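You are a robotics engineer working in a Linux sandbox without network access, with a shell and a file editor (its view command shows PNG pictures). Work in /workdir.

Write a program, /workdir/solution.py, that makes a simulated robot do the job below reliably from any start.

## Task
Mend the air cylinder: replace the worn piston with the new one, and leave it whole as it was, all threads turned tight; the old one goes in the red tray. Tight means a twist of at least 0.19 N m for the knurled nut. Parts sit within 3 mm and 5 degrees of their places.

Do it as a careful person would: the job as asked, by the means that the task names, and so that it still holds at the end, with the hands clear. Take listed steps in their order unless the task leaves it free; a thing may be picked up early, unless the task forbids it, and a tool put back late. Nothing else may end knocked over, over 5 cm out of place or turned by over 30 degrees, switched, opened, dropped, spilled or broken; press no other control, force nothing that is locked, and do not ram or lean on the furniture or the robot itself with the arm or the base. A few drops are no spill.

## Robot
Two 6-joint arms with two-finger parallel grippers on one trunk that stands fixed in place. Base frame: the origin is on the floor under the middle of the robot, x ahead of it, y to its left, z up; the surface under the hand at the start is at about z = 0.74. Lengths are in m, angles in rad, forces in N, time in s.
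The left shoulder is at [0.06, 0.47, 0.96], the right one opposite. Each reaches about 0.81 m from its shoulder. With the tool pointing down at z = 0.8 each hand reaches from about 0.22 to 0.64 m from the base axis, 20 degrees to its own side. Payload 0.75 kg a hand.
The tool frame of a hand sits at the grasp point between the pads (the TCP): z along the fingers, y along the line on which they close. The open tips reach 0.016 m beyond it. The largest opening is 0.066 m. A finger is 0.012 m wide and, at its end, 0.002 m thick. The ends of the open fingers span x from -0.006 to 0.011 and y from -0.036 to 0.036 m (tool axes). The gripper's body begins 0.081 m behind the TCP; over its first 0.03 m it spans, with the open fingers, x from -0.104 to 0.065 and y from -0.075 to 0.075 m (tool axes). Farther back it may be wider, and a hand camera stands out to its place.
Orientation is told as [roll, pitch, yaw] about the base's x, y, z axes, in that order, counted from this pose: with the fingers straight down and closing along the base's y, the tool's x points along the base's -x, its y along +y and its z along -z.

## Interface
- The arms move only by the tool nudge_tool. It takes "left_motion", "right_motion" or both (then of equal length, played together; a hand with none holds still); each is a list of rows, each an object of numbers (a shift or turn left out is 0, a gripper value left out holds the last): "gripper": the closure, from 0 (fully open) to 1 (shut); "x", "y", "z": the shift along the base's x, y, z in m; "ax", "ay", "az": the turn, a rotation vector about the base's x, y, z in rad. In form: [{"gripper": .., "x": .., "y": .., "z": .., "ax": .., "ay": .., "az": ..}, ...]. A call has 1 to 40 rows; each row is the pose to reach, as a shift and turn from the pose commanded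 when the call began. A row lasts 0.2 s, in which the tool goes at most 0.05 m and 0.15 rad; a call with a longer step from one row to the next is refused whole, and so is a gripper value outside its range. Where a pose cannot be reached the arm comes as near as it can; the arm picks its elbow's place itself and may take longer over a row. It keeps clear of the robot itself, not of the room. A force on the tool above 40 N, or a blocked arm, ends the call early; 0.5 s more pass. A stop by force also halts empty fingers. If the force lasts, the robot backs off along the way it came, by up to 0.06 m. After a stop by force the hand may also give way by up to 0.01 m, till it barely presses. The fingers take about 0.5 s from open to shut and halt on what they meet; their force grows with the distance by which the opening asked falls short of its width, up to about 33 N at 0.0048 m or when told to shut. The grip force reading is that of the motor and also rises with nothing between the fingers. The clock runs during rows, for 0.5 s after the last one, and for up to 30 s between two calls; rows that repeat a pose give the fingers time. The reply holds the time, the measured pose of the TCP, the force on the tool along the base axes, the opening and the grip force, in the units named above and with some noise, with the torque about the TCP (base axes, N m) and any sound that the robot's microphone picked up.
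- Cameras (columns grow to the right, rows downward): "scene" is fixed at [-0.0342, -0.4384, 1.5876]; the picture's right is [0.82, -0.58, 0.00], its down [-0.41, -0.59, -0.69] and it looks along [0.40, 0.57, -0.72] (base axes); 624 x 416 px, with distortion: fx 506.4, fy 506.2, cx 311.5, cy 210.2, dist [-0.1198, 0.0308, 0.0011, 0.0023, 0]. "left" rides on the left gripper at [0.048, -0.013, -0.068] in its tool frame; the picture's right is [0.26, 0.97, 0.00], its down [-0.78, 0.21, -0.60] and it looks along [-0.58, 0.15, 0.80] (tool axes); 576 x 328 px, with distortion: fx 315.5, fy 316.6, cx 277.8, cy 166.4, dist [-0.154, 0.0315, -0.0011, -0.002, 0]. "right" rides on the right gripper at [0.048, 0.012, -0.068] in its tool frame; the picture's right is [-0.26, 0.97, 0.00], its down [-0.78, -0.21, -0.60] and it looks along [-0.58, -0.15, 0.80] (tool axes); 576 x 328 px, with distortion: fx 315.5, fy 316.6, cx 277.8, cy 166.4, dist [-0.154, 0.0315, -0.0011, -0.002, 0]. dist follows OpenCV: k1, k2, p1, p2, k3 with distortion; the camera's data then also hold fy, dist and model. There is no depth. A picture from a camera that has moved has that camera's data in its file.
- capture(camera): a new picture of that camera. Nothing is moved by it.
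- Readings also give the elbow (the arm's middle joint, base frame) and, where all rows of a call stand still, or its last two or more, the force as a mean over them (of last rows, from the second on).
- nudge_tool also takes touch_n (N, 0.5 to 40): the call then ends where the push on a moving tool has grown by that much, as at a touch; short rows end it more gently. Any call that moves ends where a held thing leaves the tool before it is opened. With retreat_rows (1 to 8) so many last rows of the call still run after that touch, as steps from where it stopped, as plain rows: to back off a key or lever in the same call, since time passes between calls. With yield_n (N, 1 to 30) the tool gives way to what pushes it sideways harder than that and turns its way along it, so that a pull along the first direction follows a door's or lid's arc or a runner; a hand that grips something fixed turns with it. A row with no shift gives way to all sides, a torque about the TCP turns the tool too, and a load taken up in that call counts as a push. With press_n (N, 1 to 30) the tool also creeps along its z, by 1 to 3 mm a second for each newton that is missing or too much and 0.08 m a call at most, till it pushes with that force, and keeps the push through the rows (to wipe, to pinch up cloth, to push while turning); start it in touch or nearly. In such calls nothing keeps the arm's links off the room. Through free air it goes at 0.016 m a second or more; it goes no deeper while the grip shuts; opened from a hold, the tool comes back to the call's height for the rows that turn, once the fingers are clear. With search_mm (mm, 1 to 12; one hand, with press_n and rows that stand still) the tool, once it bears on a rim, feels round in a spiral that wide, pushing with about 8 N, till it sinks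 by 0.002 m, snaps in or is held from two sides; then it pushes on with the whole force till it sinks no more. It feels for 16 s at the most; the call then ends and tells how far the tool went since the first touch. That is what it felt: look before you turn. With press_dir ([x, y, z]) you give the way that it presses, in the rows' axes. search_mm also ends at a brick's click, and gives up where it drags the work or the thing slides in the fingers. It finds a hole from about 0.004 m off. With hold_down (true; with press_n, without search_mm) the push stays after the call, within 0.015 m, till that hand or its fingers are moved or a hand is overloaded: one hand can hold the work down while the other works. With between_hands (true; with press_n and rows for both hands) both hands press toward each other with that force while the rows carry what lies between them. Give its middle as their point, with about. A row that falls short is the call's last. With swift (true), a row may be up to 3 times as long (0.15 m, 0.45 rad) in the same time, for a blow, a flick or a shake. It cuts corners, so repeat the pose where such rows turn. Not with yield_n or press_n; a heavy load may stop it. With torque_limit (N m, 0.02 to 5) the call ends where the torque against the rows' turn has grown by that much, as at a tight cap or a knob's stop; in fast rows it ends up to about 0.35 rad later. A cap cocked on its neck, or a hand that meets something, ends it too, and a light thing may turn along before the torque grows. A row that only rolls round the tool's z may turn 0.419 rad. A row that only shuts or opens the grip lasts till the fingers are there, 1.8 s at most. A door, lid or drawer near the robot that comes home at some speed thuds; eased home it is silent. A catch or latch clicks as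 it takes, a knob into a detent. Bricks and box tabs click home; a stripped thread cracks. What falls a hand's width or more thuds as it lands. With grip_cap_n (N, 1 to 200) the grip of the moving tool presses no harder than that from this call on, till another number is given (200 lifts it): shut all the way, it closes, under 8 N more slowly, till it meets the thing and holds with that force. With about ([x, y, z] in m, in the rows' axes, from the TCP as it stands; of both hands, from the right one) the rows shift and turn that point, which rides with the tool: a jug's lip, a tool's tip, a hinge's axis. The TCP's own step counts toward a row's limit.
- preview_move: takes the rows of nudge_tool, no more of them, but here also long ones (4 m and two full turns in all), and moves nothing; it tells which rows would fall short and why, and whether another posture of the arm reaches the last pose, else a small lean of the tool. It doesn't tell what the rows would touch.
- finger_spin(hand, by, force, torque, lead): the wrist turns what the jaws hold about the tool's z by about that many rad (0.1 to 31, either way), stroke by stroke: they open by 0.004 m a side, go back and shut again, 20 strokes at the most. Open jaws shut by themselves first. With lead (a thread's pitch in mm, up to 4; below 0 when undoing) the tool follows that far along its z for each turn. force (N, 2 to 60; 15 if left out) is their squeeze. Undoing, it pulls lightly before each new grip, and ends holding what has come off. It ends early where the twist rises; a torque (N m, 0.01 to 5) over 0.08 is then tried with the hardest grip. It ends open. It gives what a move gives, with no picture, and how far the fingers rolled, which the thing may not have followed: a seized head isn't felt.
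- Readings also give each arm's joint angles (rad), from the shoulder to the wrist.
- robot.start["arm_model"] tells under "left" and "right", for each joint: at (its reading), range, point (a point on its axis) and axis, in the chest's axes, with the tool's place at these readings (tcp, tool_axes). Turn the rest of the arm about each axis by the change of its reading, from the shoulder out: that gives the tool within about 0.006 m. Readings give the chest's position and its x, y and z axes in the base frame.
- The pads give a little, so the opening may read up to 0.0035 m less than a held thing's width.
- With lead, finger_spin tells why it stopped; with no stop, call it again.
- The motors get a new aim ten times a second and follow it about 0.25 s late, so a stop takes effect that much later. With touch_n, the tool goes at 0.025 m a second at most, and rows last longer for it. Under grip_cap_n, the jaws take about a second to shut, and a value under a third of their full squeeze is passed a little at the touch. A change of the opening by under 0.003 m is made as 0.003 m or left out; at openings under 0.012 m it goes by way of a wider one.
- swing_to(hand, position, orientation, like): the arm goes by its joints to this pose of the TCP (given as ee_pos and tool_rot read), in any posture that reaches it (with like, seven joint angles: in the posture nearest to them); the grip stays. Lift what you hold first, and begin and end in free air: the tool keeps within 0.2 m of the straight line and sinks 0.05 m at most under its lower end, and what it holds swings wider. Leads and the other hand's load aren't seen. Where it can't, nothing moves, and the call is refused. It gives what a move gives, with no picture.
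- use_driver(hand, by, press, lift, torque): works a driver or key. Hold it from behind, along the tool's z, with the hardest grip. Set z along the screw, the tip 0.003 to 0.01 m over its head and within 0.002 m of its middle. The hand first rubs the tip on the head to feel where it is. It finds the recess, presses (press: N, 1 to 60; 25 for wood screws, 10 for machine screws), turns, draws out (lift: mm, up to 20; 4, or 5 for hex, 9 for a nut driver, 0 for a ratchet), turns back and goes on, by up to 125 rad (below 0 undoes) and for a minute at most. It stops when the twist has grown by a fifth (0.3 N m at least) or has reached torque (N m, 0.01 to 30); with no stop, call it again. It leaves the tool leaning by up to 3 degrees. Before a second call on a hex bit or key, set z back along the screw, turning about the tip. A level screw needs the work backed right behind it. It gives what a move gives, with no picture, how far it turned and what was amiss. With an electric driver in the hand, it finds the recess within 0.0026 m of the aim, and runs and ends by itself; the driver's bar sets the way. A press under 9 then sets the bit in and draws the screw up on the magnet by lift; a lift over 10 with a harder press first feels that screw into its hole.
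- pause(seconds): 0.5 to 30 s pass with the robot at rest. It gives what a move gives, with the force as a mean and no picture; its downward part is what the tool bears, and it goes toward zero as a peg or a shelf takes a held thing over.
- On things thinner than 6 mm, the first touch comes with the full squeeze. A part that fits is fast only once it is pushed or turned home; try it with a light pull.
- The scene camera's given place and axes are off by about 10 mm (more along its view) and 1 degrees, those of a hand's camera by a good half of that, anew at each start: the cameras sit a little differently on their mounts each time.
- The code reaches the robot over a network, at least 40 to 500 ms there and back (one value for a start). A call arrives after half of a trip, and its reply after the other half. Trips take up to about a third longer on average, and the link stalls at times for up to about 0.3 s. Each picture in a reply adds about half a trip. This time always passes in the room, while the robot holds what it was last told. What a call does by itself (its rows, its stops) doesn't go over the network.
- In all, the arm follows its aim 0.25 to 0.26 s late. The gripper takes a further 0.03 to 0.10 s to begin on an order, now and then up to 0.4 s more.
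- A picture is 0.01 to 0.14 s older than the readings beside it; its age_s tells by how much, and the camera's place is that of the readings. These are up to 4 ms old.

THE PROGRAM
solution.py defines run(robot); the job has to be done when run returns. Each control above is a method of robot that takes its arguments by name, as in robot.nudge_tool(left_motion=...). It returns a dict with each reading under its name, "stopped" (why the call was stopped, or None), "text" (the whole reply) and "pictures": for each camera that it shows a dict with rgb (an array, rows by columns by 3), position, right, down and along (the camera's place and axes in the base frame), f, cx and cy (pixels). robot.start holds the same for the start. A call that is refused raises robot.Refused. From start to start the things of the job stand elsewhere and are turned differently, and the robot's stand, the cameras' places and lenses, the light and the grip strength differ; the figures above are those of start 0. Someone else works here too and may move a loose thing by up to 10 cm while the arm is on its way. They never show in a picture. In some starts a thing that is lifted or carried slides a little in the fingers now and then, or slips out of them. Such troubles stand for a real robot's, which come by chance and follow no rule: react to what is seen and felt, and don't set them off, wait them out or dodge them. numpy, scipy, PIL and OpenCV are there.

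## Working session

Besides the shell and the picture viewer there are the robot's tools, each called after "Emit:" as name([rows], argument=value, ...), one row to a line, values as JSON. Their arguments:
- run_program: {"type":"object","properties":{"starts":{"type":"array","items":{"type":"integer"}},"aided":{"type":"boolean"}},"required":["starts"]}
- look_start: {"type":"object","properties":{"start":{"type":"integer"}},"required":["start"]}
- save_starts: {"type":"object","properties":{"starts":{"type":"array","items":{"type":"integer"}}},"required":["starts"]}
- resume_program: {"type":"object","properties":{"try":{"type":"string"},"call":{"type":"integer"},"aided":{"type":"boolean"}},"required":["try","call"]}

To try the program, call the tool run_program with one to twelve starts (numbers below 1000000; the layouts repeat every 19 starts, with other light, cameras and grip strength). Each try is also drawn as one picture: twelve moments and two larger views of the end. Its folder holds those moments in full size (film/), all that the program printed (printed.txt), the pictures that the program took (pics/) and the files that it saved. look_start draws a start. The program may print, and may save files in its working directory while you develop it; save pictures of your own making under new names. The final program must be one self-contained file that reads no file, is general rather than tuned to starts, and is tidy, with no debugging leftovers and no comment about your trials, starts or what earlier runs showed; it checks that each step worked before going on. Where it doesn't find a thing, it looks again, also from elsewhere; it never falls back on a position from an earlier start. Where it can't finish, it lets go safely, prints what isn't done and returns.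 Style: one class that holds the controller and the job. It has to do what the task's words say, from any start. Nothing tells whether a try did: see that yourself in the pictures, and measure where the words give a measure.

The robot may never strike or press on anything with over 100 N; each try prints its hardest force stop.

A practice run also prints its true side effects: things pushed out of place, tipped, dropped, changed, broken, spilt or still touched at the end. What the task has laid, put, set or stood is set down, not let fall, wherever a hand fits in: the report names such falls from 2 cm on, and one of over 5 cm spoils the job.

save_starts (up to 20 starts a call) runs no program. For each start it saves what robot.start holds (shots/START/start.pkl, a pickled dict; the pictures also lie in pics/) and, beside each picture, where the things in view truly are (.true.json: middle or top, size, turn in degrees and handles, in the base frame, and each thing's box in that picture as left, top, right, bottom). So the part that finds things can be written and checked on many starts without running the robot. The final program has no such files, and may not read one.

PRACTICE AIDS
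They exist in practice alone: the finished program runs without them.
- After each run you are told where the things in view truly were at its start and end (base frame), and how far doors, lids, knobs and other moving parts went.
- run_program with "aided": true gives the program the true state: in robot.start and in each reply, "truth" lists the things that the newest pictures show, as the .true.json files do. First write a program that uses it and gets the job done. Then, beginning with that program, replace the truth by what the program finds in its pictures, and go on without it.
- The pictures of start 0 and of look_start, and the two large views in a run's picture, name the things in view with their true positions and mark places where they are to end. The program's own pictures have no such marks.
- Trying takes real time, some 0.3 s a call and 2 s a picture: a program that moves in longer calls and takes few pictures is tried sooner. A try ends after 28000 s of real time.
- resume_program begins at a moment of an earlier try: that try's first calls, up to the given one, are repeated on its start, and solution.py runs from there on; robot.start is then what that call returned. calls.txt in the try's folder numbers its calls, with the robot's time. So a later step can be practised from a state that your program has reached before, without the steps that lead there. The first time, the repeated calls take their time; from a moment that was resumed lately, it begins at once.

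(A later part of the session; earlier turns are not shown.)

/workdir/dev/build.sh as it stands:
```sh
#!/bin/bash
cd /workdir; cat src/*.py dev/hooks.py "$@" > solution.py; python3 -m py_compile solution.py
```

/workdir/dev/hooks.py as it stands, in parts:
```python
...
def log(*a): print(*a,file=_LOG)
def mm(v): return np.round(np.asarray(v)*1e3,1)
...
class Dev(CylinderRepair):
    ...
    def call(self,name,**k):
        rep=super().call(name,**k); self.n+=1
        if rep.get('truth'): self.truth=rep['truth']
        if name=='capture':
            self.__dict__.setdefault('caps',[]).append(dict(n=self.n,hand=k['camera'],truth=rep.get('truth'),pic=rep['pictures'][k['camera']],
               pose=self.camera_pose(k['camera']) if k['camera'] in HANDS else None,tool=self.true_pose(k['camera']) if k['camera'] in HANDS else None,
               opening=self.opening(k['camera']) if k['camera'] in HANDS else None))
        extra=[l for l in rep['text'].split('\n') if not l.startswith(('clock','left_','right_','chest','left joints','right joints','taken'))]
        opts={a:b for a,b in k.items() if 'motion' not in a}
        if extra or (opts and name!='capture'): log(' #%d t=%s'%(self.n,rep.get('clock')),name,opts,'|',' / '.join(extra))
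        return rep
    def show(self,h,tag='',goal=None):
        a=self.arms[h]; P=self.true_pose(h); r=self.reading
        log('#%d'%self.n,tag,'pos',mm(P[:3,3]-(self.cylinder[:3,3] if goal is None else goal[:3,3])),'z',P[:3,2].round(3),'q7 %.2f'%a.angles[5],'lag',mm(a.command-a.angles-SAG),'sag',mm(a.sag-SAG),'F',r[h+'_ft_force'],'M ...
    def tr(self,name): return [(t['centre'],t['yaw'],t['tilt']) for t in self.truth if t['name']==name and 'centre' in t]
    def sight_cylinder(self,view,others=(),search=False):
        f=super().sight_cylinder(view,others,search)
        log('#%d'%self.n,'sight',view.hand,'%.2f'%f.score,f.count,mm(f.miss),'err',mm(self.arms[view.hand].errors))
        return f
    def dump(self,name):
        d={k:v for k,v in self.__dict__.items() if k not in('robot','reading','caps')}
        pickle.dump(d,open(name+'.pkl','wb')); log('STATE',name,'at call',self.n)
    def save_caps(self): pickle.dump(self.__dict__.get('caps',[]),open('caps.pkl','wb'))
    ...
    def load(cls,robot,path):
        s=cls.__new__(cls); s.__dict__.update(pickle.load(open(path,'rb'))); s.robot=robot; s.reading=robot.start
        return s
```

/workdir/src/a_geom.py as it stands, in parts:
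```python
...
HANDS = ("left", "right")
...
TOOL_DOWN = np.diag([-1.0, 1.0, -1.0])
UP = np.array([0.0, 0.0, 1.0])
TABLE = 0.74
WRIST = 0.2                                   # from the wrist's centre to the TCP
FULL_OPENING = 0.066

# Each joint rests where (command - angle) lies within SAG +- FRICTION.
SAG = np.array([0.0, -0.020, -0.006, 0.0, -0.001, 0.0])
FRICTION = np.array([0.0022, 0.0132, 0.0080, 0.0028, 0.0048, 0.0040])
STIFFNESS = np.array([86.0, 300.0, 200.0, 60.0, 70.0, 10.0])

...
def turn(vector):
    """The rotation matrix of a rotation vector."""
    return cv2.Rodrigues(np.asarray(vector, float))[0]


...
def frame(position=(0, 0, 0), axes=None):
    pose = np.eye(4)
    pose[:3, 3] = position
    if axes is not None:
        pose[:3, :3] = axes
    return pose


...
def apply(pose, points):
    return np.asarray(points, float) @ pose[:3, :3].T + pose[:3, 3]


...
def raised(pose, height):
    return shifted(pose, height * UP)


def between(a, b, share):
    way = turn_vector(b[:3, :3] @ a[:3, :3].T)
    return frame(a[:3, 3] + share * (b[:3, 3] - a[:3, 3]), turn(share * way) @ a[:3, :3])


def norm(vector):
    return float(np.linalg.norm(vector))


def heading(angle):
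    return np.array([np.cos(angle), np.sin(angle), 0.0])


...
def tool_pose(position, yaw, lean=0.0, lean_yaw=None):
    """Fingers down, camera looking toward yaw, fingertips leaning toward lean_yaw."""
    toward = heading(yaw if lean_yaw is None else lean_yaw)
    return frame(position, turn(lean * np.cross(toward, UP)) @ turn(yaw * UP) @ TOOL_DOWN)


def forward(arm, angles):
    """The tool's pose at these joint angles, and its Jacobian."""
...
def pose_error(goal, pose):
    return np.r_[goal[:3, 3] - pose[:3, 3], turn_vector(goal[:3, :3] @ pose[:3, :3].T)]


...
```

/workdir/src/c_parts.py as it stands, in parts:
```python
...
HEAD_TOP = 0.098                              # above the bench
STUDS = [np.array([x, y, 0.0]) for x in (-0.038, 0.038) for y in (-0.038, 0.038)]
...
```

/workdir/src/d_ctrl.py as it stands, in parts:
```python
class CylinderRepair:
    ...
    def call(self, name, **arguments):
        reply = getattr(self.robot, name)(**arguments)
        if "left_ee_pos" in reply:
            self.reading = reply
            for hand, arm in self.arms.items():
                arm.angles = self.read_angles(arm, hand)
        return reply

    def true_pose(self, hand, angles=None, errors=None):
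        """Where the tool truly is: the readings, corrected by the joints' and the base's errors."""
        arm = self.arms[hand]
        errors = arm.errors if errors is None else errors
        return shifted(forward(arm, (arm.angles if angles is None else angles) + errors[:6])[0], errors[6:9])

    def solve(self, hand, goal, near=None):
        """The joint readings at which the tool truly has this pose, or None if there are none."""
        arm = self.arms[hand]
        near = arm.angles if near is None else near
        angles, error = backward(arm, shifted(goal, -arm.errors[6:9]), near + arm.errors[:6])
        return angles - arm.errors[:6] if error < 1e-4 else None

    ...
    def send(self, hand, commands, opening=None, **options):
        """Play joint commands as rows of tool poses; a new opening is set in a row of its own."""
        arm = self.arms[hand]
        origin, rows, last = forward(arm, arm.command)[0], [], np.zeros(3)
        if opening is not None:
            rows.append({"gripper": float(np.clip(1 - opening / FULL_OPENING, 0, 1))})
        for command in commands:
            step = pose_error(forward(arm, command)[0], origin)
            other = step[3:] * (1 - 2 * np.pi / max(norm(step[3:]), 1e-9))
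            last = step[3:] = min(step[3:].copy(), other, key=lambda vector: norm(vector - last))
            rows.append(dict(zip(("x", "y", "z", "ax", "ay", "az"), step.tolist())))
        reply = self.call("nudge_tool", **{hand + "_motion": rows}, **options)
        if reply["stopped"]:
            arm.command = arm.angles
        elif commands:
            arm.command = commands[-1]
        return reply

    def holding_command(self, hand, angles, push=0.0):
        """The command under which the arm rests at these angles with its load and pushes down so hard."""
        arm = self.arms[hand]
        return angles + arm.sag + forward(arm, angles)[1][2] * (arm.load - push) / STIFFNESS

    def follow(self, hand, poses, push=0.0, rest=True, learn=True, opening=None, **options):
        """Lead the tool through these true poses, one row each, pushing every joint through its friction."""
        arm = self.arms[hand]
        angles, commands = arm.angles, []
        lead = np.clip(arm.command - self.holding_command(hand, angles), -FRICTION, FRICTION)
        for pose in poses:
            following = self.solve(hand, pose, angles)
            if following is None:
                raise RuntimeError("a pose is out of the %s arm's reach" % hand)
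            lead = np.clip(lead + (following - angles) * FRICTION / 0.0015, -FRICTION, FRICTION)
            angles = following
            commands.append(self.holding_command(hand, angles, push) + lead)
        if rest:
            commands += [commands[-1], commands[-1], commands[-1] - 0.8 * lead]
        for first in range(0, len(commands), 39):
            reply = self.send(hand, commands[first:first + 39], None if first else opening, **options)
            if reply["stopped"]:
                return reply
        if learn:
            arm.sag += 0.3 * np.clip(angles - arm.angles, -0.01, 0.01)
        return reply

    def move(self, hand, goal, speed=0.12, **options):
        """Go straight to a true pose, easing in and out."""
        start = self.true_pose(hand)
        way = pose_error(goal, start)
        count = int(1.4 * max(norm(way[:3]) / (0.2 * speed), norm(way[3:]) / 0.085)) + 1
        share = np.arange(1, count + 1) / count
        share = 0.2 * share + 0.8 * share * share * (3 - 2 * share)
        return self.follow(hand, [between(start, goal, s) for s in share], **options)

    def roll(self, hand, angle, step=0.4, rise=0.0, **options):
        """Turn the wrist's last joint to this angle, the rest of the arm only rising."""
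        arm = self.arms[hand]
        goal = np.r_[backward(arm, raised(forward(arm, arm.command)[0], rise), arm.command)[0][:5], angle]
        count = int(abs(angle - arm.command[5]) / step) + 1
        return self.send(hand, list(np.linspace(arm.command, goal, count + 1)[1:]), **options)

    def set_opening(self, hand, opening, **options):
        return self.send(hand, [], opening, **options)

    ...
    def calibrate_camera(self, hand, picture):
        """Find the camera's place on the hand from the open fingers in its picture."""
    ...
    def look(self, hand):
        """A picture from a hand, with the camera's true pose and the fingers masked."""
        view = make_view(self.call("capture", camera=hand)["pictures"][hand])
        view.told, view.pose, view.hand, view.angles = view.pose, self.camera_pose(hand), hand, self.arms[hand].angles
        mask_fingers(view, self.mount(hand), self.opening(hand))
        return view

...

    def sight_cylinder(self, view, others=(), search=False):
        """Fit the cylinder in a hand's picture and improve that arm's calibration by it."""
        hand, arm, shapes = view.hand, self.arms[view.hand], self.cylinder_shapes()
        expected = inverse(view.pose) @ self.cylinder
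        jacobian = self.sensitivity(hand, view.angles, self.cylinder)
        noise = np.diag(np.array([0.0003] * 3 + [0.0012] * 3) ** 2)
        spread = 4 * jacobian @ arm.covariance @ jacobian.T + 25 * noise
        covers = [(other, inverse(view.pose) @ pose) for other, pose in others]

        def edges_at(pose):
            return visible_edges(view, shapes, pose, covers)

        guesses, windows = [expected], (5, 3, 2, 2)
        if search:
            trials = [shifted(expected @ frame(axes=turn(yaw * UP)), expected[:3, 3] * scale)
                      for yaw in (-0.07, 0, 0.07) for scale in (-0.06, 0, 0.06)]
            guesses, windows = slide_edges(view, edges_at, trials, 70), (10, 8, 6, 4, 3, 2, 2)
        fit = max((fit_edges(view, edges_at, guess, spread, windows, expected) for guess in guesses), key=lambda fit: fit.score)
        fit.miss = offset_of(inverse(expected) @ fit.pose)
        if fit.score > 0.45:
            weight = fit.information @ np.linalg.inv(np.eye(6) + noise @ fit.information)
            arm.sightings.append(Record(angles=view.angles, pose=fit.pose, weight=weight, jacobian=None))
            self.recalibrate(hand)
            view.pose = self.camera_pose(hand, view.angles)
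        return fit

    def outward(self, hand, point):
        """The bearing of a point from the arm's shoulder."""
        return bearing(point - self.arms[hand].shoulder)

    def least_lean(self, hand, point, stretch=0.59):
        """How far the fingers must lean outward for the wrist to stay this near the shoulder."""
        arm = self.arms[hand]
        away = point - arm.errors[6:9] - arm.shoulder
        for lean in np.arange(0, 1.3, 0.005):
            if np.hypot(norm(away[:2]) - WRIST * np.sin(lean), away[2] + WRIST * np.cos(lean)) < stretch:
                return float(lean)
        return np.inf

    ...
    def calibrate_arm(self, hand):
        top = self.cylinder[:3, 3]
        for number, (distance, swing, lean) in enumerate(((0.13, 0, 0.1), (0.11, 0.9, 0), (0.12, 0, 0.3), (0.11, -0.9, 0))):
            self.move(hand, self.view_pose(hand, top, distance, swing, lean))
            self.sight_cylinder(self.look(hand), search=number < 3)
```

View /tmp/m.png

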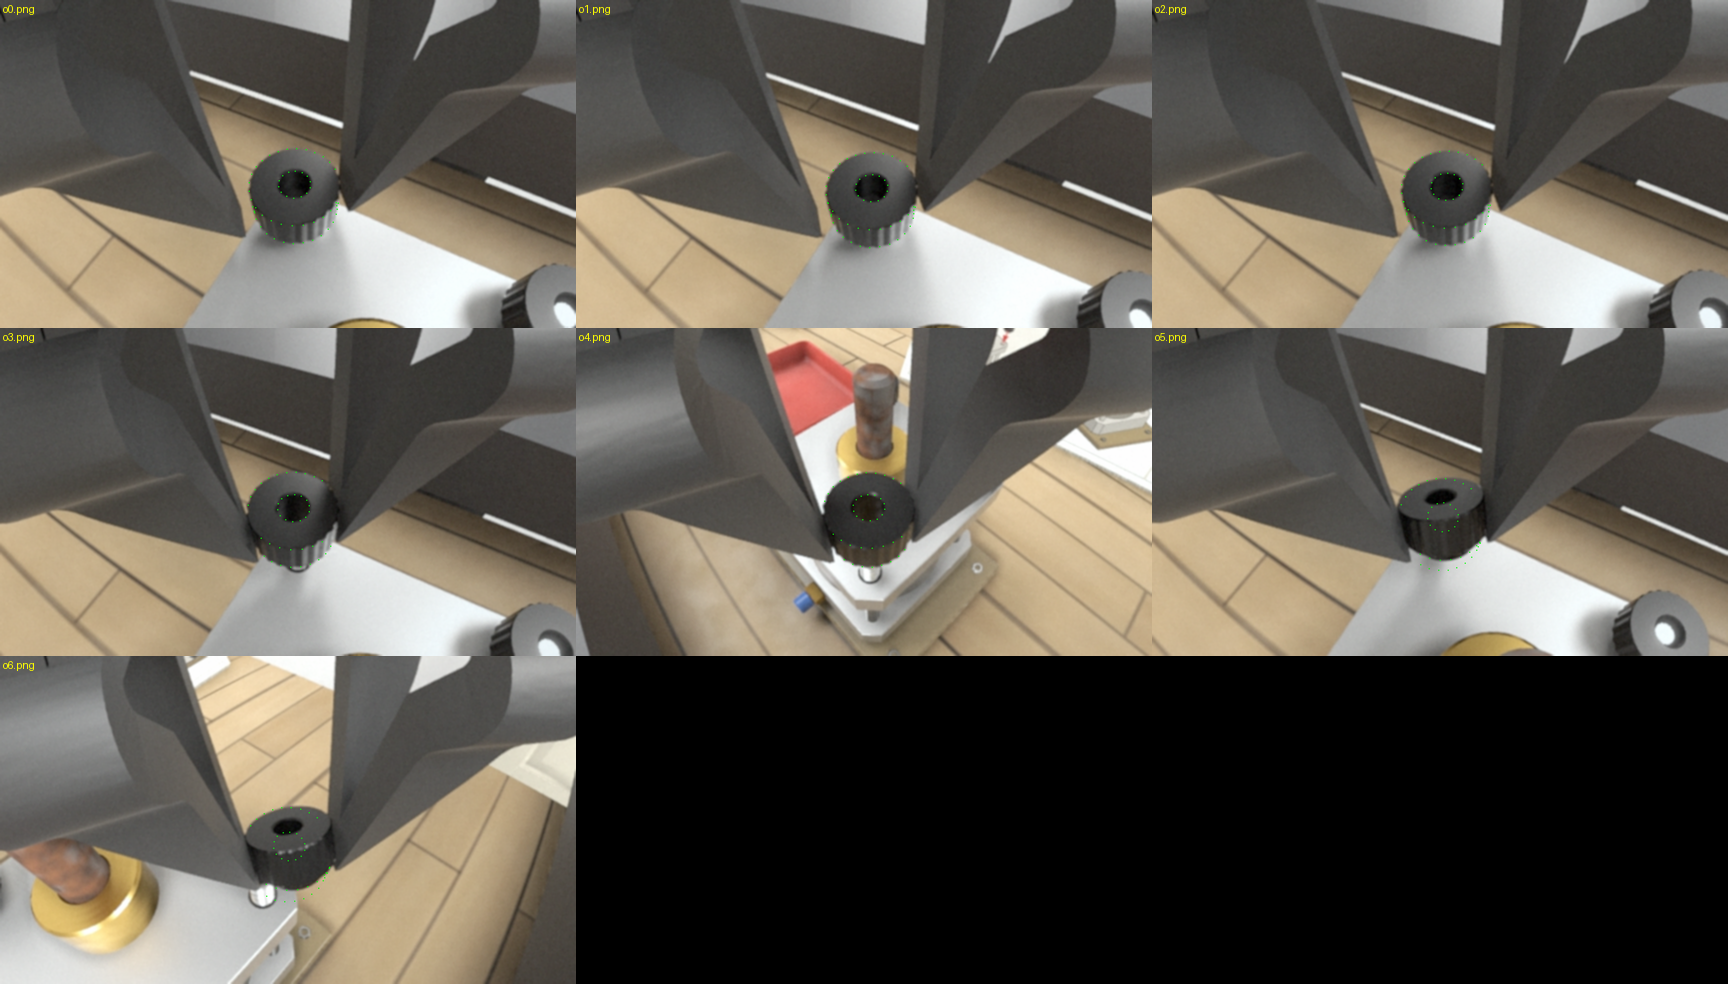

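```bash
cd /workdir && python - <<'E'
s=open('src/d_ctrl.py').read()
s=s.replace('''            arm.command = arm.angles
''','''            arm.command = self.holding_command(hand, arm.angles)
''')
s=s.replace('''    def set_opening(self''','''    def anchor(self, hand):
        """Give the arm an absolute aim in free air, so that its commanded pose is known exactly."""
        arm = self.arms[hand]
        command = self.holding_command(hand, arm.angles)
        pose = forward(arm, command)[0]
        self.call("swing_to", hand=hand, position=pose[:3, 3].tolist(), like=np.insert(command, 2, 0.0).tolist(),
                  orientation=Rotation.from_matrix(pose[:3, :3] @ TOOL_DOWN).as_euler("xyz").tolist())
        arm.command = command

    def reachable(self, hand, pose, stretch=STRETCH):
        """The pose, leant outward as far as the arm's reach requires."""
        arm = self.arms[hand]
        axis = np.cross(heading(self.outward(hand, pose[:3, 3])), UP)
        for lean in np.arange(0, 1.2, 0.004):
            leant = frame(pose[:3, 3], turn(lean * axis) @ pose[:3, :3])
            if norm(apply(leant, (0, 0, -WRIST)) - arm.errors[6:9] - arm.shoulder) < stretch:
                break
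        return leant

    def travel(self, hand, goal, height, **options):
        """Go up to a height, across, and down to the goal."""
        poses = [self.true_pose(hand)]
        for pose in (poses[0], goal):
            if pose[2, 3] < height - 0.005:
                poses.append(self.reachable(hand, raised(pose, height - pose[2, 3]), STRETCH - 0.005))
        poses.append(goal)
        return self.follow(hand, [pose for a, b in zip(poses, poses[1:]) for pose in eased(a, b, 0.15)], **options)

    def set_opening(self''')
a=s.index('        start = self.true_pose(hand)\n        way'); b=s.index('    def roll(self')
s=s[:a]+'        return self.follow(hand, eased(self.true_pose(hand), goal, speed), **options)\n\n'+s[b:]
s=s.replace("def least_lean(self, hand, point, stretch=0.59)","def least_lean(self, hand, point, stretch=STRETCH)")
open('src/d_ctrl.py','w').write(s)
s=open('src/a_geom.py').read()
s=s.replace("FULL_OPENING = 0.066\n","FULL_OPENING = 0.066\nSTRETCH = 0.6                                 # the farthest that the wrist is taken from the shoulder\n")
s=s.replace('''def norm(vector):''','''def eased(start, goal, speed):
    """The rows of a straight move that starts and ends gently."""
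    way = pose_error(goal, start)
    count = int(1.4 * max(norm(way[:3]) / (0.2 * speed), norm(way[3:]) / 0.1)) + 1
    share = np.arange(1, count + 1) / count
    return [between(start, goal, s) for s in 0.2 * share + 0.8 * share * share * (3 - 2 * share)]


def norm(vector):''')
open('src/a_geom.py','w').write(s)
s=open('dev/hooks.py').read()
s=s.replace("'right joints','taken'","'right joints','taken','stops so far'").replace("if extra or (opts and name!='capture')","if extra or (opts and name not in ('capture','swing_to'))")
s=s.replace("""log('#%d'%self.n,tag,'pos',mm(P[:3,3]-(self.cylinder[:3,3] if goal is None else goal[:3,3])),'z',P[:3,2].round(3),'q7 %.2f'%a.angles[5],'lag',mm(a.command-a.angles-SAG),'sag',mm(a.sag-SAG),'F',r[h+'_ft_force'],'M',r[h+'_ft_torque'],'open',r[h+'_opening'],r[h+'_finger_force'])""",
"""log('#%d'%self.n,tag,'pos',*mm(P[:3,3]-(self.cylinder[:3,3] if goal is None else goal[:3,3])),'| z',*P[:2,2].round(3),'q7 %.2f'%a.angles[5],'| lag',*mm(a.command-self.holding_command(h,a.angles)).round().astype(int),'| F',*r[h+'_ft_force'],'Mz',r[h+'_ft_torque'][2],'| open',r[h+'_opening'],r[h+'_finger_force'])""")
s=s.replace("""log('#%d'%self.n,'sight',view.hand,'%.2f'%f.score,f.count,mm(f.miss),'err',mm(self.arms[view.hand].errors))""","""log('#%d'%self.n,'sight',view.hand,'%.2f'%f.score,f.count,*mm(f.miss))""")
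s=s.replace("""    def sight_cylinder(""","""    def near(self,name,p):
        t=self.tr(name)
        return min(t,key=lambda t:norm(np.array(t[0])[:2]-p[:2])) if t else None
    def sight_cylinder(""")
open('dev/hooks.py','w').write(s)
E
cat > dev/e8.py <<'E'
def run(robot):
    j=Dev(robot); j.truth=robot.start['truth']
    try: go(j,robot)
    finally: j.save_caps()
def undo(j,h,i,lean,axis,spot):
    a=j.arms[h]; nut=apply(j.cylinder,STUDS[i]); out=j.outward(h,nut); p=nut+0.024*UP
    g=tool_pose(p,out,lean)
    j.travel(h,j.reachable(h,raised(g,0.05)),0.94,opening=0.034); j.sight_cylinder(j.look(h))
    j.move(h,g,0.05); j.show(h,'down',g)
    sw=0.6 if axis else 2.8; turned=0; tested=0
    def at(s,dz=0): return raised(tool_pose(p,out+s,lean) if axis else g@frame(axes=turn((0,0,-s))),dz)
    def sweep(s0,s1,dz): return [at(s,dz) for s in np.linspace(s0,s1,int(abs(s1-s0)/(0.13 if axis else 0.39))+2)]
    s=0
    for k in range(40):
        dz=min(turned,38)/6.28*0.00075
        j.follow(h,sweep(s,-sw,dz),opening=0.031,rest=False,learn=False); j.show(h,'back',g)
        j.follow(h,sweep(-sw,sw,dz),opening=0.0,rest=False,learn=False); j.show(h,'turned',g); s=sw; turned+=2*sw
        if turned>30 and turned-tested>3:
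            tested=turned; P=j.true_pose(h)
            j.move(h,raised(P,0.010),0.03,learn=False,rest=False); j.show(h,'pull',P)
            if j.true_pose(h)[2,3]-P[2,3]>0.006: break
            j.move(h,P,0.03,learn=False)
    log('turned',turned)
    j.move(h,j.reachable(h,raised(j.true_pose(h),0.02)),0.04); j.look(h); log(j.near('knurled nut',p))
    j.fitted.nuts.discard(i)
    if not axis: j.roll(h,0)
    G=tool_pose((*spot,TABLE+0.020),j.outward(h,np.r_[spot,0]),lean)
    j.travel(h,raised(G,0.015),0.93); j.look(h); log(j.near('knurled nut',G[:3,3]))
    j.move(h,raised(G,-0.001),0.02,learn=False); j.show(h,'set',G); j.set_opening(h,0.04); j.move(h,raised(G,0.04)); j.look(h); log(j.near('knurled nut',G[:3,3]))
def go(j,robot):
    c=j.tr('cylinder head')[0][0]; j.cylinder=frame((c[0],c[1],TABLE+HEAD_TOP))
    for h in HANDS: j.calibrate_camera(h,robot.start['pictures'][h]); j.anchor(h); j.show(h,'anchored')
    j.move('left',tool_pose((0.3,0.33,1.05),-0.5))
    h='right'
    j.calibrate_arm(h)
    undo(j,h,3,0.17,False,(0.42,-0.13))
    undo(j,h,1,0.17,True,(0.36,-0.14))
    undo(j,h,2,0.0,False,(0.30,-0.14))
    undo(j,h,0,0.0,False,(0.24,-0.13))
    j.dump('s1')
E
dev/build.sh dev/e8.py
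```

```text
(no output)
```

Emit:
run_program(starts=[0], aided=true)

```text
start 0: the program crashed; ended at 53 s after 18 calls; force stops 0; side effects: cy nut1 is still touched; picture: runs/010_start0/film.png
truly, at the start (base frame, m): new piston middle [0.231, 0.255, 0.802], turned -117.0 degrees; cylinder head middle [0.326, -0.01, 0.839], turned -90.0 degrees; knurled nut middle [0.288, 0.028, 0.846], turned -90.0 degrees; knurled nut middle [0.364, 0.028, 0.846], turned -90.0 degrees; knurled nut middle [0.288, -0.048, 0.846], turned -90.0 degrees; knurled nut middle [0.364, -0.048, 0.846], turned -90.0 degrees; worn piston middle [0.326, -0.01, 0.832], turned -90.0 degrees; red tray top [0.376, 0.187, 0.744], turned -95.0 degrees; red tray middle [0.376, 0.187, 0.755], turned -95.0 degrees; cylinder leaflet middle [0.635, -0.053, 0.873], turned -79.0 degrees; black plug middle [0.412, 0.365, 0.746], turned -90.0 degrees; black lead middle [0.288, 0.39, 0.743]; black plug middle [0.412, 0.415, 0.746], turned -90.0 degrees; black plug middle [0.412, 0.465, 0.746], turned -90.0 degrees; black lead middle [0.288, 0.49, 0.743]; black plug middle [0.412, 0.515, 0.746], turned -90.0 degrees
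truly, at the end (base frame, m): new piston middle [0.231, 0.255, 0.802], turned -117.0 degrees; cylinder head middle [0.326, -0.01, 0.839], turned -90.0 degrees; knurled nut middle [0.288, 0.028, 0.846], turned -90.0 degrees; knurled nut middle [0.364, 0.028, 0.848], turned -81.0 degrees; knurled nut middle [0.288, -0.048, 0.846], turned -90.0 degrees; knurled nut middle [0.364, -0.048, 0.846], turned -90.0 degrees; worn piston middle [0.326, -0.01, 0.832], turned -90.0 degrees; red tray top [0.376, 0.187, 0.744], turned -95.0 degrees; red tray middle [0.376, 0.187, 0.755], turned -95.0 degrees; cylinder leaflet middle [0.635, -0.053, 0.873], turned -79.0 degrees; black lead middle [0.288, 0.39, 0.743]; black plug middle [0.412, 0.365, 0.746], turned -90.0 degrees; black plug middle [0.412, 0.415, 0.746], turned -90.0 degrees; black lead middle [0.288, 0.49, 0.743]; black plug middle [0.412, 0.465, 0.746], turned -90.0 degrees; black plug middle [0.412, 0.515, 0.746], turned -90.0 degrees
Traceback (most recent call last):
  File "solution.py", line 733, in run
    try: go(j,robot)
         ~~^^^^^^^^^
  File "solution.py", line 766, in go
    undo(j,h,3,0.17,False,(0.42,-0.13))
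    ~~~~^^^^^^^^^^^^^^^^^^^^^^^^^^^^^^^
  File "solution.py", line 747, in undo
    j.follow(h,sweep(-sw,sw,dz),opening=0.0,rest=False,learn=False); j.show(h,'turned',g); s=sw; turned+=2*sw
    ~~~~~~~~^^^^^^^^^^^^^^^^^^^^^^^^^^^^^^^^^^^^^^^^^^^^^^^^^^^^^^^
  File "solution.py", line 521, in follow
    reply = self.send(hand, commands[first:first + 39], None if first else opening, **options)
  File "solution.py", line 494, in send
    reply = self.call("nudge_tool", **{hand + "_motion": rows}, **options)
  File "solution.py", line 702, in call
    rep=super().call(name,**k); self.n+=1
  File "solution.py", line 458, in call
    reply = getattr(self.robot, name)(**arguments)
Refused: row 2 steps farther than a row can; nothing moved
```

```bash
cd /workdir && cat runs/010_start0/dev.log | cut -c1-250
```

```text
#1 anchored pos 10.1 258.5 227.1 | z -0.012 0.01 q7 0.67 | lag 0 0 0 0 0 0 | F 1.0 -1.3 -0.4 Mz -0.02 | open 0.066 0.1
#2 anchored pos 14.2 -80.8 166.7 | z -0.01 -0.014 q7 0.93 | lag 0 0 0 0 0 0 | F -0.4 -0.4 0.1 Mz 0.0 | open 0.066 0.0
#5 sight right 0.84 501 1.6 0.3 -2.5 -2.1 -10.5 -22.3
#7 sight right 0.83 382 -0.2 0.2 0.6 4.0 1.7 4.8
#9 sight right 0.83 423 0.7 -0.4 -0.0 -0.7 1.7 -1.5
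#11 sight right 0.85 393 -0.7 0.4 0.1 2.6 4.8 2.4
#13 sight right 0.88 71 0.1 -1.1 -0.2 -2.3 -1.5 2.8
#14 down pos -0.9 0.0 -4.0 | z 0.086 0.143 q7 0.02 | lag -1 0 -2 0 4 -3 | F -0.4 0.5 -0.2 Mz 0.01 | open 0.034 0.0
#15 back pos 21.6 -26.2 -4.2 | z 0.085 0.093 q7 2.74 | lag 48 -10 -13 17 -36 82 | F -0.9 -17.1 0.0 Mz 0.54 | open 0.0313 0.1
#16 turned pos 15.0 -1.9 4.4 | z 0.113 0.161 q7 -2.78 | lag 23 4 15 10 12 -6 | F 8.2 5.8 4.0 Mz -0.04 | open 0.0 24.5
 #17 t=53.2 nudge_tool {} | stopped in row 17 (right hand): the arm was blocked (hand on something outside); the commanded pose is now the measured one
#17 back pos 15.9 -18.9 -2.4 | z 0.074 0.116 q7 2.33 | lag 0 0 0 0 0 0 | F 1.3 -2.3 -0.6 Mz 0.03 | open 0.0308 0.2
```

```bash
cd /workdir && cat > dev/e9.py <<'E'
def run(robot):
    j=Dev(robot); j.truth=robot.start['truth']
    go(j,robot)
def mv(j,h,goal,var):
    arm=j.arms[h]; angles=arm.angles; cmds=[]
    gain,tail=var
    F=FRICTION*gain
    lead=np.clip(arm.command-j.holding_command(h,angles),-FRICTION,FRICTION)
    for pose in eased(j.true_pose(h),goal,0.06):
        f=j.solve(h,pose,angles); lead=np.clip(lead+(f-angles)*FRICTION/0.0015,-F,F); angles=f
        cmds.append(j.holding_command(h,angles)+lead)
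    base=j.holding_command(h,angles)
    cmds+=[base+lead*np.array(t) for t in tail]
    j.send(h,cmds); e1=np.r_[pose_error(j.true_pose(h),goal)[:3],arm.angles-angles,np.sign(lead)]
    q=arm.command[5]; c=arm.command.copy(); u=np.eye(6)[5]
    j.send(h,[c+u*x for x in (.3,.6,.9,.6,.3,0)])
    return np.r_[e1,pose_error(j.true_pose(h),goal)[:3],arm.angles-angles]
def go(j,robot):
    j.cylinder=frame((.3,0,.838)); h='right'; j.anchor(h)
    j.move('left',tool_pose((0.3,0.4,1.05),-0.5))
    S=[0,1,0,0,0,0]; one=np.ones(6)
    V=[(one,[]),(one,[1,1,.2]),(np.array(S),[1,1,.2]),(np.array([1,1,.5,.5,.5,.5]),[1,.2]),(one,[S,S,np.array(S)*.5]),(np.array([.7,.85,.4,.3,.3,.5]),[S,np.array(S)*.5])]
    rng=np.random.default_rng(1); rec={}
    for rep in range(5):
        for k,var in enumerate(V):
            p=np.array([rng.uniform(.25,.42),rng.uniform(-.3,-.15),0.93]); p[:2]=j.arms[h].shoulder[:2]+heading(j.outward(h,p))[:2]*rng.uniform(.48,.56)
            G=tool_pose(p+0.04*UP,j.outward(h,p))
            rec.setdefault((k,'side'),[]).append(mv(j,h,G,var))
            rec.setdefault((k,'down'),[]).append(mv(j,h,raised(G,-0.04),var))
    pickle.dump(rec,open('rec.pkl','wb'))
E
dev/build.sh dev/e9.py
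```

```text
(no output)
```

Emit:
run_program(starts=[0,1,2], aided=true)

```text
start 0: the program ran to its end; ended at 296 s after 122 calls; force stops 0; side effects: none; picture: runs/011_start0/film.png
truly, at the start (base frame, m): new piston middle [0.231, 0.255, 0.802], turned -117.0 degrees; cylinder head middle [0.326, -0.01, 0.839], turned -90.0 degrees; knurled nut middle [0.288, 0.028, 0.846], turned -90.0 degrees; knurled nut middle [0.364, 0.028, 0.846], turned -90.0 degrees; knurled nut middle [0.288, -0.048, 0.846], turned -90.0 degrees; knurled nut middle [0.364, -0.048, 0.846], turned -90.0 degrees; worn piston middle [0.326, -0.01, 0.832], turned -90.0 degrees; red tray top [0.376, 0.187, 0.744], turned -95.0 degrees; red tray middle [0.376, 0.187, 0.755], turned -95.0 degrees; cylinder leaflet middle [0.635, -0.053, 0.873], turned -79.0 degrees; black plug middle [0.412, 0.365, 0.746], turned -90.0 degrees; black lead middle [0.288, 0.39, 0.743]; black plug middle [0.412, 0.415, 0.746], turned -90.0 degrees; black plug middle [0.412, 0.465, 0.746], turned -90.0 degrees; black lead middle [0.288, 0.49, 0.743]; black plug middle [0.412, 0.515, 0.746], turned -90.0 degrees
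truly, at the end (base frame, m): new piston middle [0.231, 0.255, 0.802], turned -117.0 degrees; cylinder head middle [0.326, -0.01, 0.839], turned -90.0 degrees; knurled nut middle [0.288, 0.028, 0.846], turned -90.0 degrees; knurled nut middle [0.364, 0.028, 0.846], turned -90.0 degrees; knurled nut middle [0.288, -0.048, 0.846], turned -90.0 degrees; knurled nut middle [0.364, -0.048, 0.846], turned -90.0 degrees; worn piston middle [0.326, -0.01, 0.832], turned -90.0 degrees; red tray top [0.376, 0.187, 0.744], turned -95.0 degrees; cylinder leaflet middle [0.635, -0.053, 0.873], turned -79.0 degrees; black lead middle [0.288, 0.39, 0.743]; black lead middle [0.288, 0.49, 0.743]; black plug middle [0.412, 0.415, 0.746], turned -90.0 degrees; black plug middle [0.412, 0.365, 0.746], turned -90.0 degrees; black plug middle [0.412, 0.465, 0.746], turned -90.0 degrees; black plug middle [0.412, 0.515, 0.746], turned -90.0 degrees; red tray middle [0.376, 0.187, 0.755], turned -95.0 degrees

start 1: the program ran to its end; ended at 310 s after 122 calls; force stops 0; side effects: none; picture: runs/011_start1/film.png
truly, at the start (base frame, m): new piston middle [0.387, 0.104, 0.802], turned -128.0 degrees; cylinder head middle [0.476, -0.11, 0.839], turned -90.0 degrees; knurled nut middle [0.438, -0.072, 0.846], turned -90.0 degrees; knurled nut middle [0.514, -0.072, 0.846], turned -90.0 degrees; knurled nut middle [0.438, -0.148, 0.846], turned -90.0 degrees; knurled nut middle [0.514, -0.148, 0.846], turned -90.0 degrees; worn piston middle [0.476, -0.11, 0.832], turned -90.0 degrees; red tray top [0.547, 0.096, 0.744], turned -96.0 degrees; black lead middle [0.438, 0.29, 0.743]; red tray middle [0.547, 0.096, 0.755], turned -96.0 degrees
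truly, at the end (base frame, m): new piston middle [0.387, 0.104, 0.802], turned -128.0 degrees; cylinder head middle [0.476, -0.11, 0.839], turned -90.0 degrees; knurled nut middle [0.438, -0.072, 0.846], turned -90.0 degrees; knurled nut middle [0.514, -0.072, 0.846], turned -90.0 degrees; knurled nut middle [0.438, -0.148, 0.846], turned -90.0 degrees; knurled nut middle [0.514, -0.148, 0.846], turned -90.0 degrees; worn piston middle [0.476, -0.11, 0.832], turned -90.0 degrees; red tray top [0.547, 0.096, 0.744], turned -96.0 degrees; red tray middle [0.547, 0.096, 0.755], turned -96.0 degrees; black lead middle [0.438, 0.39, 0.743]; black lead middle [0.438, 0.29, 0.743]; cylinder leaflet middle [0.771, -0.082, 0.873], turned -81.0 degrees; black plug middle [0.562, 0.415, 0.746], turned -90.0 degrees; black plug middle [0.562, 0.365, 0.746], turned -90.0 degrees; black plug middle [0.562, 0.464, 0.746], turned -90.0 degrees; black plug middle [0.562, 0.315, 0.746], turned -90.0 degrees

start 2: the program ran to its end; ended at 300 s after 122 calls; force stops 0; side effects: none; picture: runs/011_start2/film.png
truly, at the start (base frame, m): new piston middle [0.51, -0.178, 0.802], turned -157.0 degrees; cylinder head middle [0.376, -0.16, 0.839], turned -90.0 degrees; knurled nut middle [0.338, -0.122, 0.846], turned -90.0 degrees; knurled nut middle [0.414, -0.122, 0.846], turned -90.0 degrees; knurled nut middle [0.338, -0.198, 0.846], turned -90.0 degrees; knurled nut middle [0.414, -0.198, 0.846], turned -90.0 degrees; worn piston middle [0.376, -0.16, 0.832], turned -90.0 degrees; red tray top [0.381, 0.081, 0.744], turned -87.0 degrees; red tray middle [0.381, 0.081, 0.755], turned -87.0 degrees; black plug middle [0.462, 0.215, 0.746], turned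 -90.0 degrees; black lead middle [0.338, 0.24, 0.743]; black plug middle [0.462, 0.265, 0.746], turned -90.0 degrees; black plug middle [0.462, 0.315, 0.746], turned -90.0 degrees; black lead middle [0.338, 0.34, 0.743]; cylinder leaflet middle [0.725, -0.109, 0.873], turned -90.0 degrees; black plug middle [0.462, 0.365, 0.746], turned -90.0 degrees
truly, at the end (base frame, m): new piston middle [0.51, -0.178, 0.802], turned -157.0 degrees; cylinder head middle [0.376, -0.16, 0.839], turned -90.0 degrees; knurled nut middle [0.338, -0.122, 0.846], turned -90.0 degrees; knurled nut middle [0.414, -0.122, 0.846], turned -90.0 degrees; knurled nut middle [0.338, -0.198, 0.846], turned -90.0 degrees; knurled nut middle [0.414, -0.198, 0.846], turned -90.0 degrees; worn piston middle [0.376, -0.16, 0.832], turned -90.0 degrees; red tray top [0.381, 0.081, 0.744], turned -87.0 degrees; red tray middle [0.381, 0.081, 0.755], turned -87.0 degrees; black lead middle [0.338, 0.34, 0.743]; cylinder leaflet middle [0.725, -0.109, 0.873], turned -90.0 degrees; black plug middle [0.462, 0.414, 0.746], turned -90.0 degrees; black plug middle [0.462, 0.365, 0.746], turned -90.0 degrees; black lead middle [0.338, 0.24, 0.743]; black plug middle [0.462, 0.315, 0.746], turned -90.0 degrees; black plug middle [0.462, 0.265, 0.746], turned -90.0 degrees
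```

```bash
cd /workdir && python - <<'E'
import pickle,glob,numpy as np
np.set_printoptions(precision=1,suppress=True,linewidth=220,floatmode='fixed')
R=[pickle.load(open(f,'rb')) for f in sorted(glob.glob('runs/011_*/rec.pkl'))]
for k in R[0]:
    a=np.concatenate([r[k] for r in R])*1e3
    print(k,'mean',a[:,:3].mean(0),'sd',a[:,:3].std(0),'| after roll',a[:,15:18].mean(0),a[:,15:18].std(0),'| q',a[:,3:9].mean(0),a[:,3:9].std(0),'over',(a[:,3:9]*a[:,9:15]/1e3).mean(0))
for r in R:
    a=np.concatenate(list(r.values()))*1e3; print(a[:,18:24].mean(0))
E
```

```text
(0, 'side') mean [-0.1 -0.6 -0.9] sd [0.5 0.9 1.4] | after roll [-0.2  0.2 -1.3] [1.0 1.1 1.2] | q [-0.5  0.4  2.3 -0.3 -0.2 -1.0] [1.7 4.3 7.1 2.4 6.0 1.7] over [-0.9 -1.0 -0.1  0.3  1.6  0.9]
(0, 'down') mean [-0.3 -0.0 -1.8] sd [0.6 0.7 1.8] | after roll [-0.7 -0.6 -4.3] [0.6 0.8 0.9] | q [ 0.5  1.6  2.9 -0.1 -2.7 -2.4] [0.8 5.0 6.7 2.2 5.5 2.4] over [-0.3 -2.9  2.9  1.0  2.7  1.5]
(1, 'side') mean [-0.2 -0.4 -0.5] sd [0.9 0.6 1.6] | after roll [-0.0 -0.5 -0.6] [0.8 0.4 2.1] | q [-0.5 -0.0  1.9  0.4  0.6 -0.6] [1.4 3.5 8.5 2.2 5.0 1.8] over [ 0.1 -1.3  0.1  1.8  0.6  0.9]
(1, 'down') mean [-0.1 -0.3 -2.4] sd [0.6 0.6 1.8] | after roll [-0.1 -0.4 -2.4] [0.6 0.5 2.0] | q [-0.3  2.2  3.8  0.2 -3.1 -1.2] [0.9 4.0 4.0 1.2 2.9 1.9] over [ 0.1 -2.5  3.8 -0.1  3.1  1.2]
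(2, 'side') mean [-0.8 -0.0 -1.7] sd [0.9 0.8 1.3] | after roll [-0.1  0.1 -1.2] [0.5 0.6 1.5] | q [ 1.1  0.9  4.2 -0.7 -0.9 -0.9] [2.3 2.6 5.0 1.6 2.7 2.0] over [ 0.0 -0.7  0.0  0.0  0.0  0.0]
(2, 'down') mean [0.2 0.2 0.2] sd [0.6 0.8 2.1] | after roll [-0.0  0.1 -0.4] [0.6 0.6 1.2] | q [ 0.4  0.3 -1.1 -0.7 -0.2  1.3] [1.1 3.1 6.7 1.3 4.7 1.7] over [ 0.0 -0.6  0.0  0.0  0.0  0.0]
(3, 'side') mean [-0.0 -0.2 -1.5] sd [0.7 0.5 1.8] | after roll [-0.2 -0.3 -1.1] [0.5 0.5 2.1] | q [ 0.0  1.4  2.7 -0.7 -1.8 -0.3] [1.1 3.9 6.1 1.3 4.4 1.2] over [ 0.0 -0.8  0.3  0.3 -1.8  0.2]
(3, 'down') mean [ 0.2  0.1 -1.4] sd [0.4 0.5 2.6] | after roll [-0.2 -0.2 -1.7] [0.5 0.5 2.4] | q [-0.1  2.5 -0.1 -0.2 -1.1  0.2] [0.7 4.5 4.4 1.3 3.5 2.0] over [-0.2 -2.0 -0.1  0.0  1.1 -0.2]
(4, 'side') mean [-0.3 -0.4 -1.8] sd [0.7 0.8 1.6] | after roll [ 0.0 -0.1 -1.5] [0.6 0.7 0.9] | q [ 0.0  0.8  4.5 -0.6 -1.1 -1.2] [1.5 3.7 7.4 1.4 4.7 2.0] over [-0.8 -1.2 -3.2  0.3 -1.1  1.8]
(4, 'down') mean [-0.2 -0.5 -1.5] sd [0.9 0.6 1.8] | after roll [ 0.0 -0.2 -1.4] [0.4 0.5 1.7] | q [-0.2  1.3  2.5 -0.6 -0.4 -0.9] [0.9 3.5 5.4 1.6 2.4 2.3] over [-0.4 -0.1  2.5 -0.1  0.4  0.9]
(5, 'side') mean [-0.3 -0.3 -1.0] sd [0.9 1.0 2.2] | after roll [-0.0 -0.3 -1.2] [0.6 0.8 1.9] | q [ 0.5  0.1  3.1 -1.8 -0.4 -0.1] [2.3 4.1 5.7 1.2 4.9 1.8] over [-2.0 -1.7 -1.1 -0.5 -0.4  1.3]
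(5, 'down') mean [ 0.3 -0.1 -0.3] sd [0.4 0.5 2.6] | after roll [ 0.1 -0.2 -0.4] [0.5 0.8 2.3] | q [-0.2  0.2  0.3 -0.8 -1.0  0.3] [1.2 4.1 4.4 1.4 3.9 1.1] over [-0.9 -1.6  0.3 -1.1  1.0 -0.4]
[-0.1 -0.1  5.0 -0.1 -2.8  4.4]
[-0.0  2.3  0.0  0.1 -0.0  4.4]
[ 0.4  1.9  2.4 -1.5 -1.9  5.7]
```

```bash
cd /workdir && python - <<'E'
s=open('src/a_geom.py').read()
a=s.index('# Each joint rests'); b=s.index('STIFFNESS')
s=s[:a]+'''# The joints rest SAG short of their command; the shoulder's friction adds or takes FRICTION.
SAG = np.array([0.0, -0.019, -0.006, 0.0, -0.001, 0.0])
FRICTION = np.array([0.0, 0.013, 0.0, 0.0, 0.0, 0.0])
'''+s[b:]
open('src/a_geom.py','w').write(s)
s=open('src/d_ctrl.py').read()
s=s.replace("arm.sag += 0.3 * np.clip","arm.sag += 0.15 * np.clip")
open('src/d_ctrl.py','w').write(s)
s=open('dev/e8.py').read()
a=s.index('    sw=0.6'); b=s.index("        if turned>30")
s=s[:a]+'''    sw=0.7 if axis else 2.8; turned=0; tested=0
    for k in range(40):
        dz=min(turned,38)/6.28*0.00075
        j.set_opening(h,0.031); P=j.true_pose(h)
        if norm(P[:3,3]-p-dz*UP)>0.0025: j.move(h,raised(g,dz)@frame(axes=turn((0,0,a.angles[5]-j.solve(h,g,np.r_[a.angles[:5],0])[5]))),0.03); j.show(h,'centred',g)
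        j.roll(h,sw); j.show(h,'back',g)
        j.roll(h,-sw,opening=0.0); j.show(h,'turned',g); turned+=2*sw
'''+s[b:]
s=s.replace('''    undo(j,h,3,0.17,False,(0.42,-0.13))
    undo(j,h,1,0.17,True,(0.36,-0.14))
    undo(j,h,2,0.0,False,(0.30,-0.14))''','''    undo(j,h,3,0.17,True,(0.42,-0.13))
    undo(j,h,2,0.17,False,(0.36,-0.14))
    undo(j,h,1,0.0,False,(0.30,-0.14))''').replace("if not axis: j.roll(h,0)","j.roll(h,0)")
open('dev/e8.py','w').write(s)
E
dev/build.sh dev/e8.py
```

```text
(no output)
```

Emit:
run_program(starts=[0], aided=true)

```text
start 0: the program ran to its end; ended at 937 s after 463 calls; force stops 1, the hardest at 44 N; side effects: none; picture: runs/012_start0/film.png
truly, at the start (base frame, m): new piston middle [0.231, 0.255, 0.802], turned -117.0 degrees; cylinder head middle [0.326, -0.01, 0.839], turned -90.0 degrees; knurled nut middle [0.288, 0.028, 0.846], turned -90.0 degrees; knurled nut middle [0.364, 0.028, 0.846], turned -90.0 degrees; knurled nut middle [0.288, -0.048, 0.846], turned -90.0 degrees; knurled nut middle [0.364, -0.048, 0.846], turned -90.0 degrees; worn piston middle [0.326, -0.01, 0.832], turned -90.0 degrees; red tray top [0.376, 0.187, 0.744], turned -95.0 degrees; red tray middle [0.376, 0.187, 0.755], turned -95.0 degrees; cylinder leaflet middle [0.635, -0.053, 0.873], turned -79.0 degrees; black plug middle [0.412, 0.365, 0.746], turned -90.0 degrees; black lead middle [0.288, 0.39, 0.743]; black plug middle [0.412, 0.415, 0.746], turned -90.0 degrees; black plug middle [0.412, 0.465, 0.746], turned -90.0 degrees; black lead middle [0.288, 0.49, 0.743]; black plug middle [0.412, 0.515, 0.746], turned -90.0 degrees
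truly, at the end (base frame, m): new piston middle [0.231, 0.255, 0.802], turned -117.0 degrees; cylinder head middle [0.326, -0.01, 0.839], turned -90.0 degrees; knurled nut middle [0.302, -0.136, 0.749], turned -141.0 degrees; knurled nut middle [0.238, -0.13, 0.749], turned -14.0 degrees; worn piston middle [0.326, -0.01, 0.832], turned -88.0 degrees; red tray top [0.376, 0.187, 0.744], turned -95.0 degrees; black lead middle [0.288, 0.39, 0.743]; black plug middle [0.412, 0.365, 0.746], turned -90.0 degrees; black plug middle [0.412, 0.415, 0.746], turned -90.0 degrees; red tray middle [0.376, 0.187, 0.755], turned -95.0 degrees; black lead middle [0.288, 0.49, 0.743]; black plug middle [0.412, 0.465, 0.746], turned -90.0 degrees; black plug middle [0.412, 0.515, 0.746], turned -90.0 degrees; cylinder leaflet middle [0.635, -0.053, 0.873], turned -79.0 degrees; black plug middle [0.412, 0.564, 0.746], turned -90.0 degrees
```

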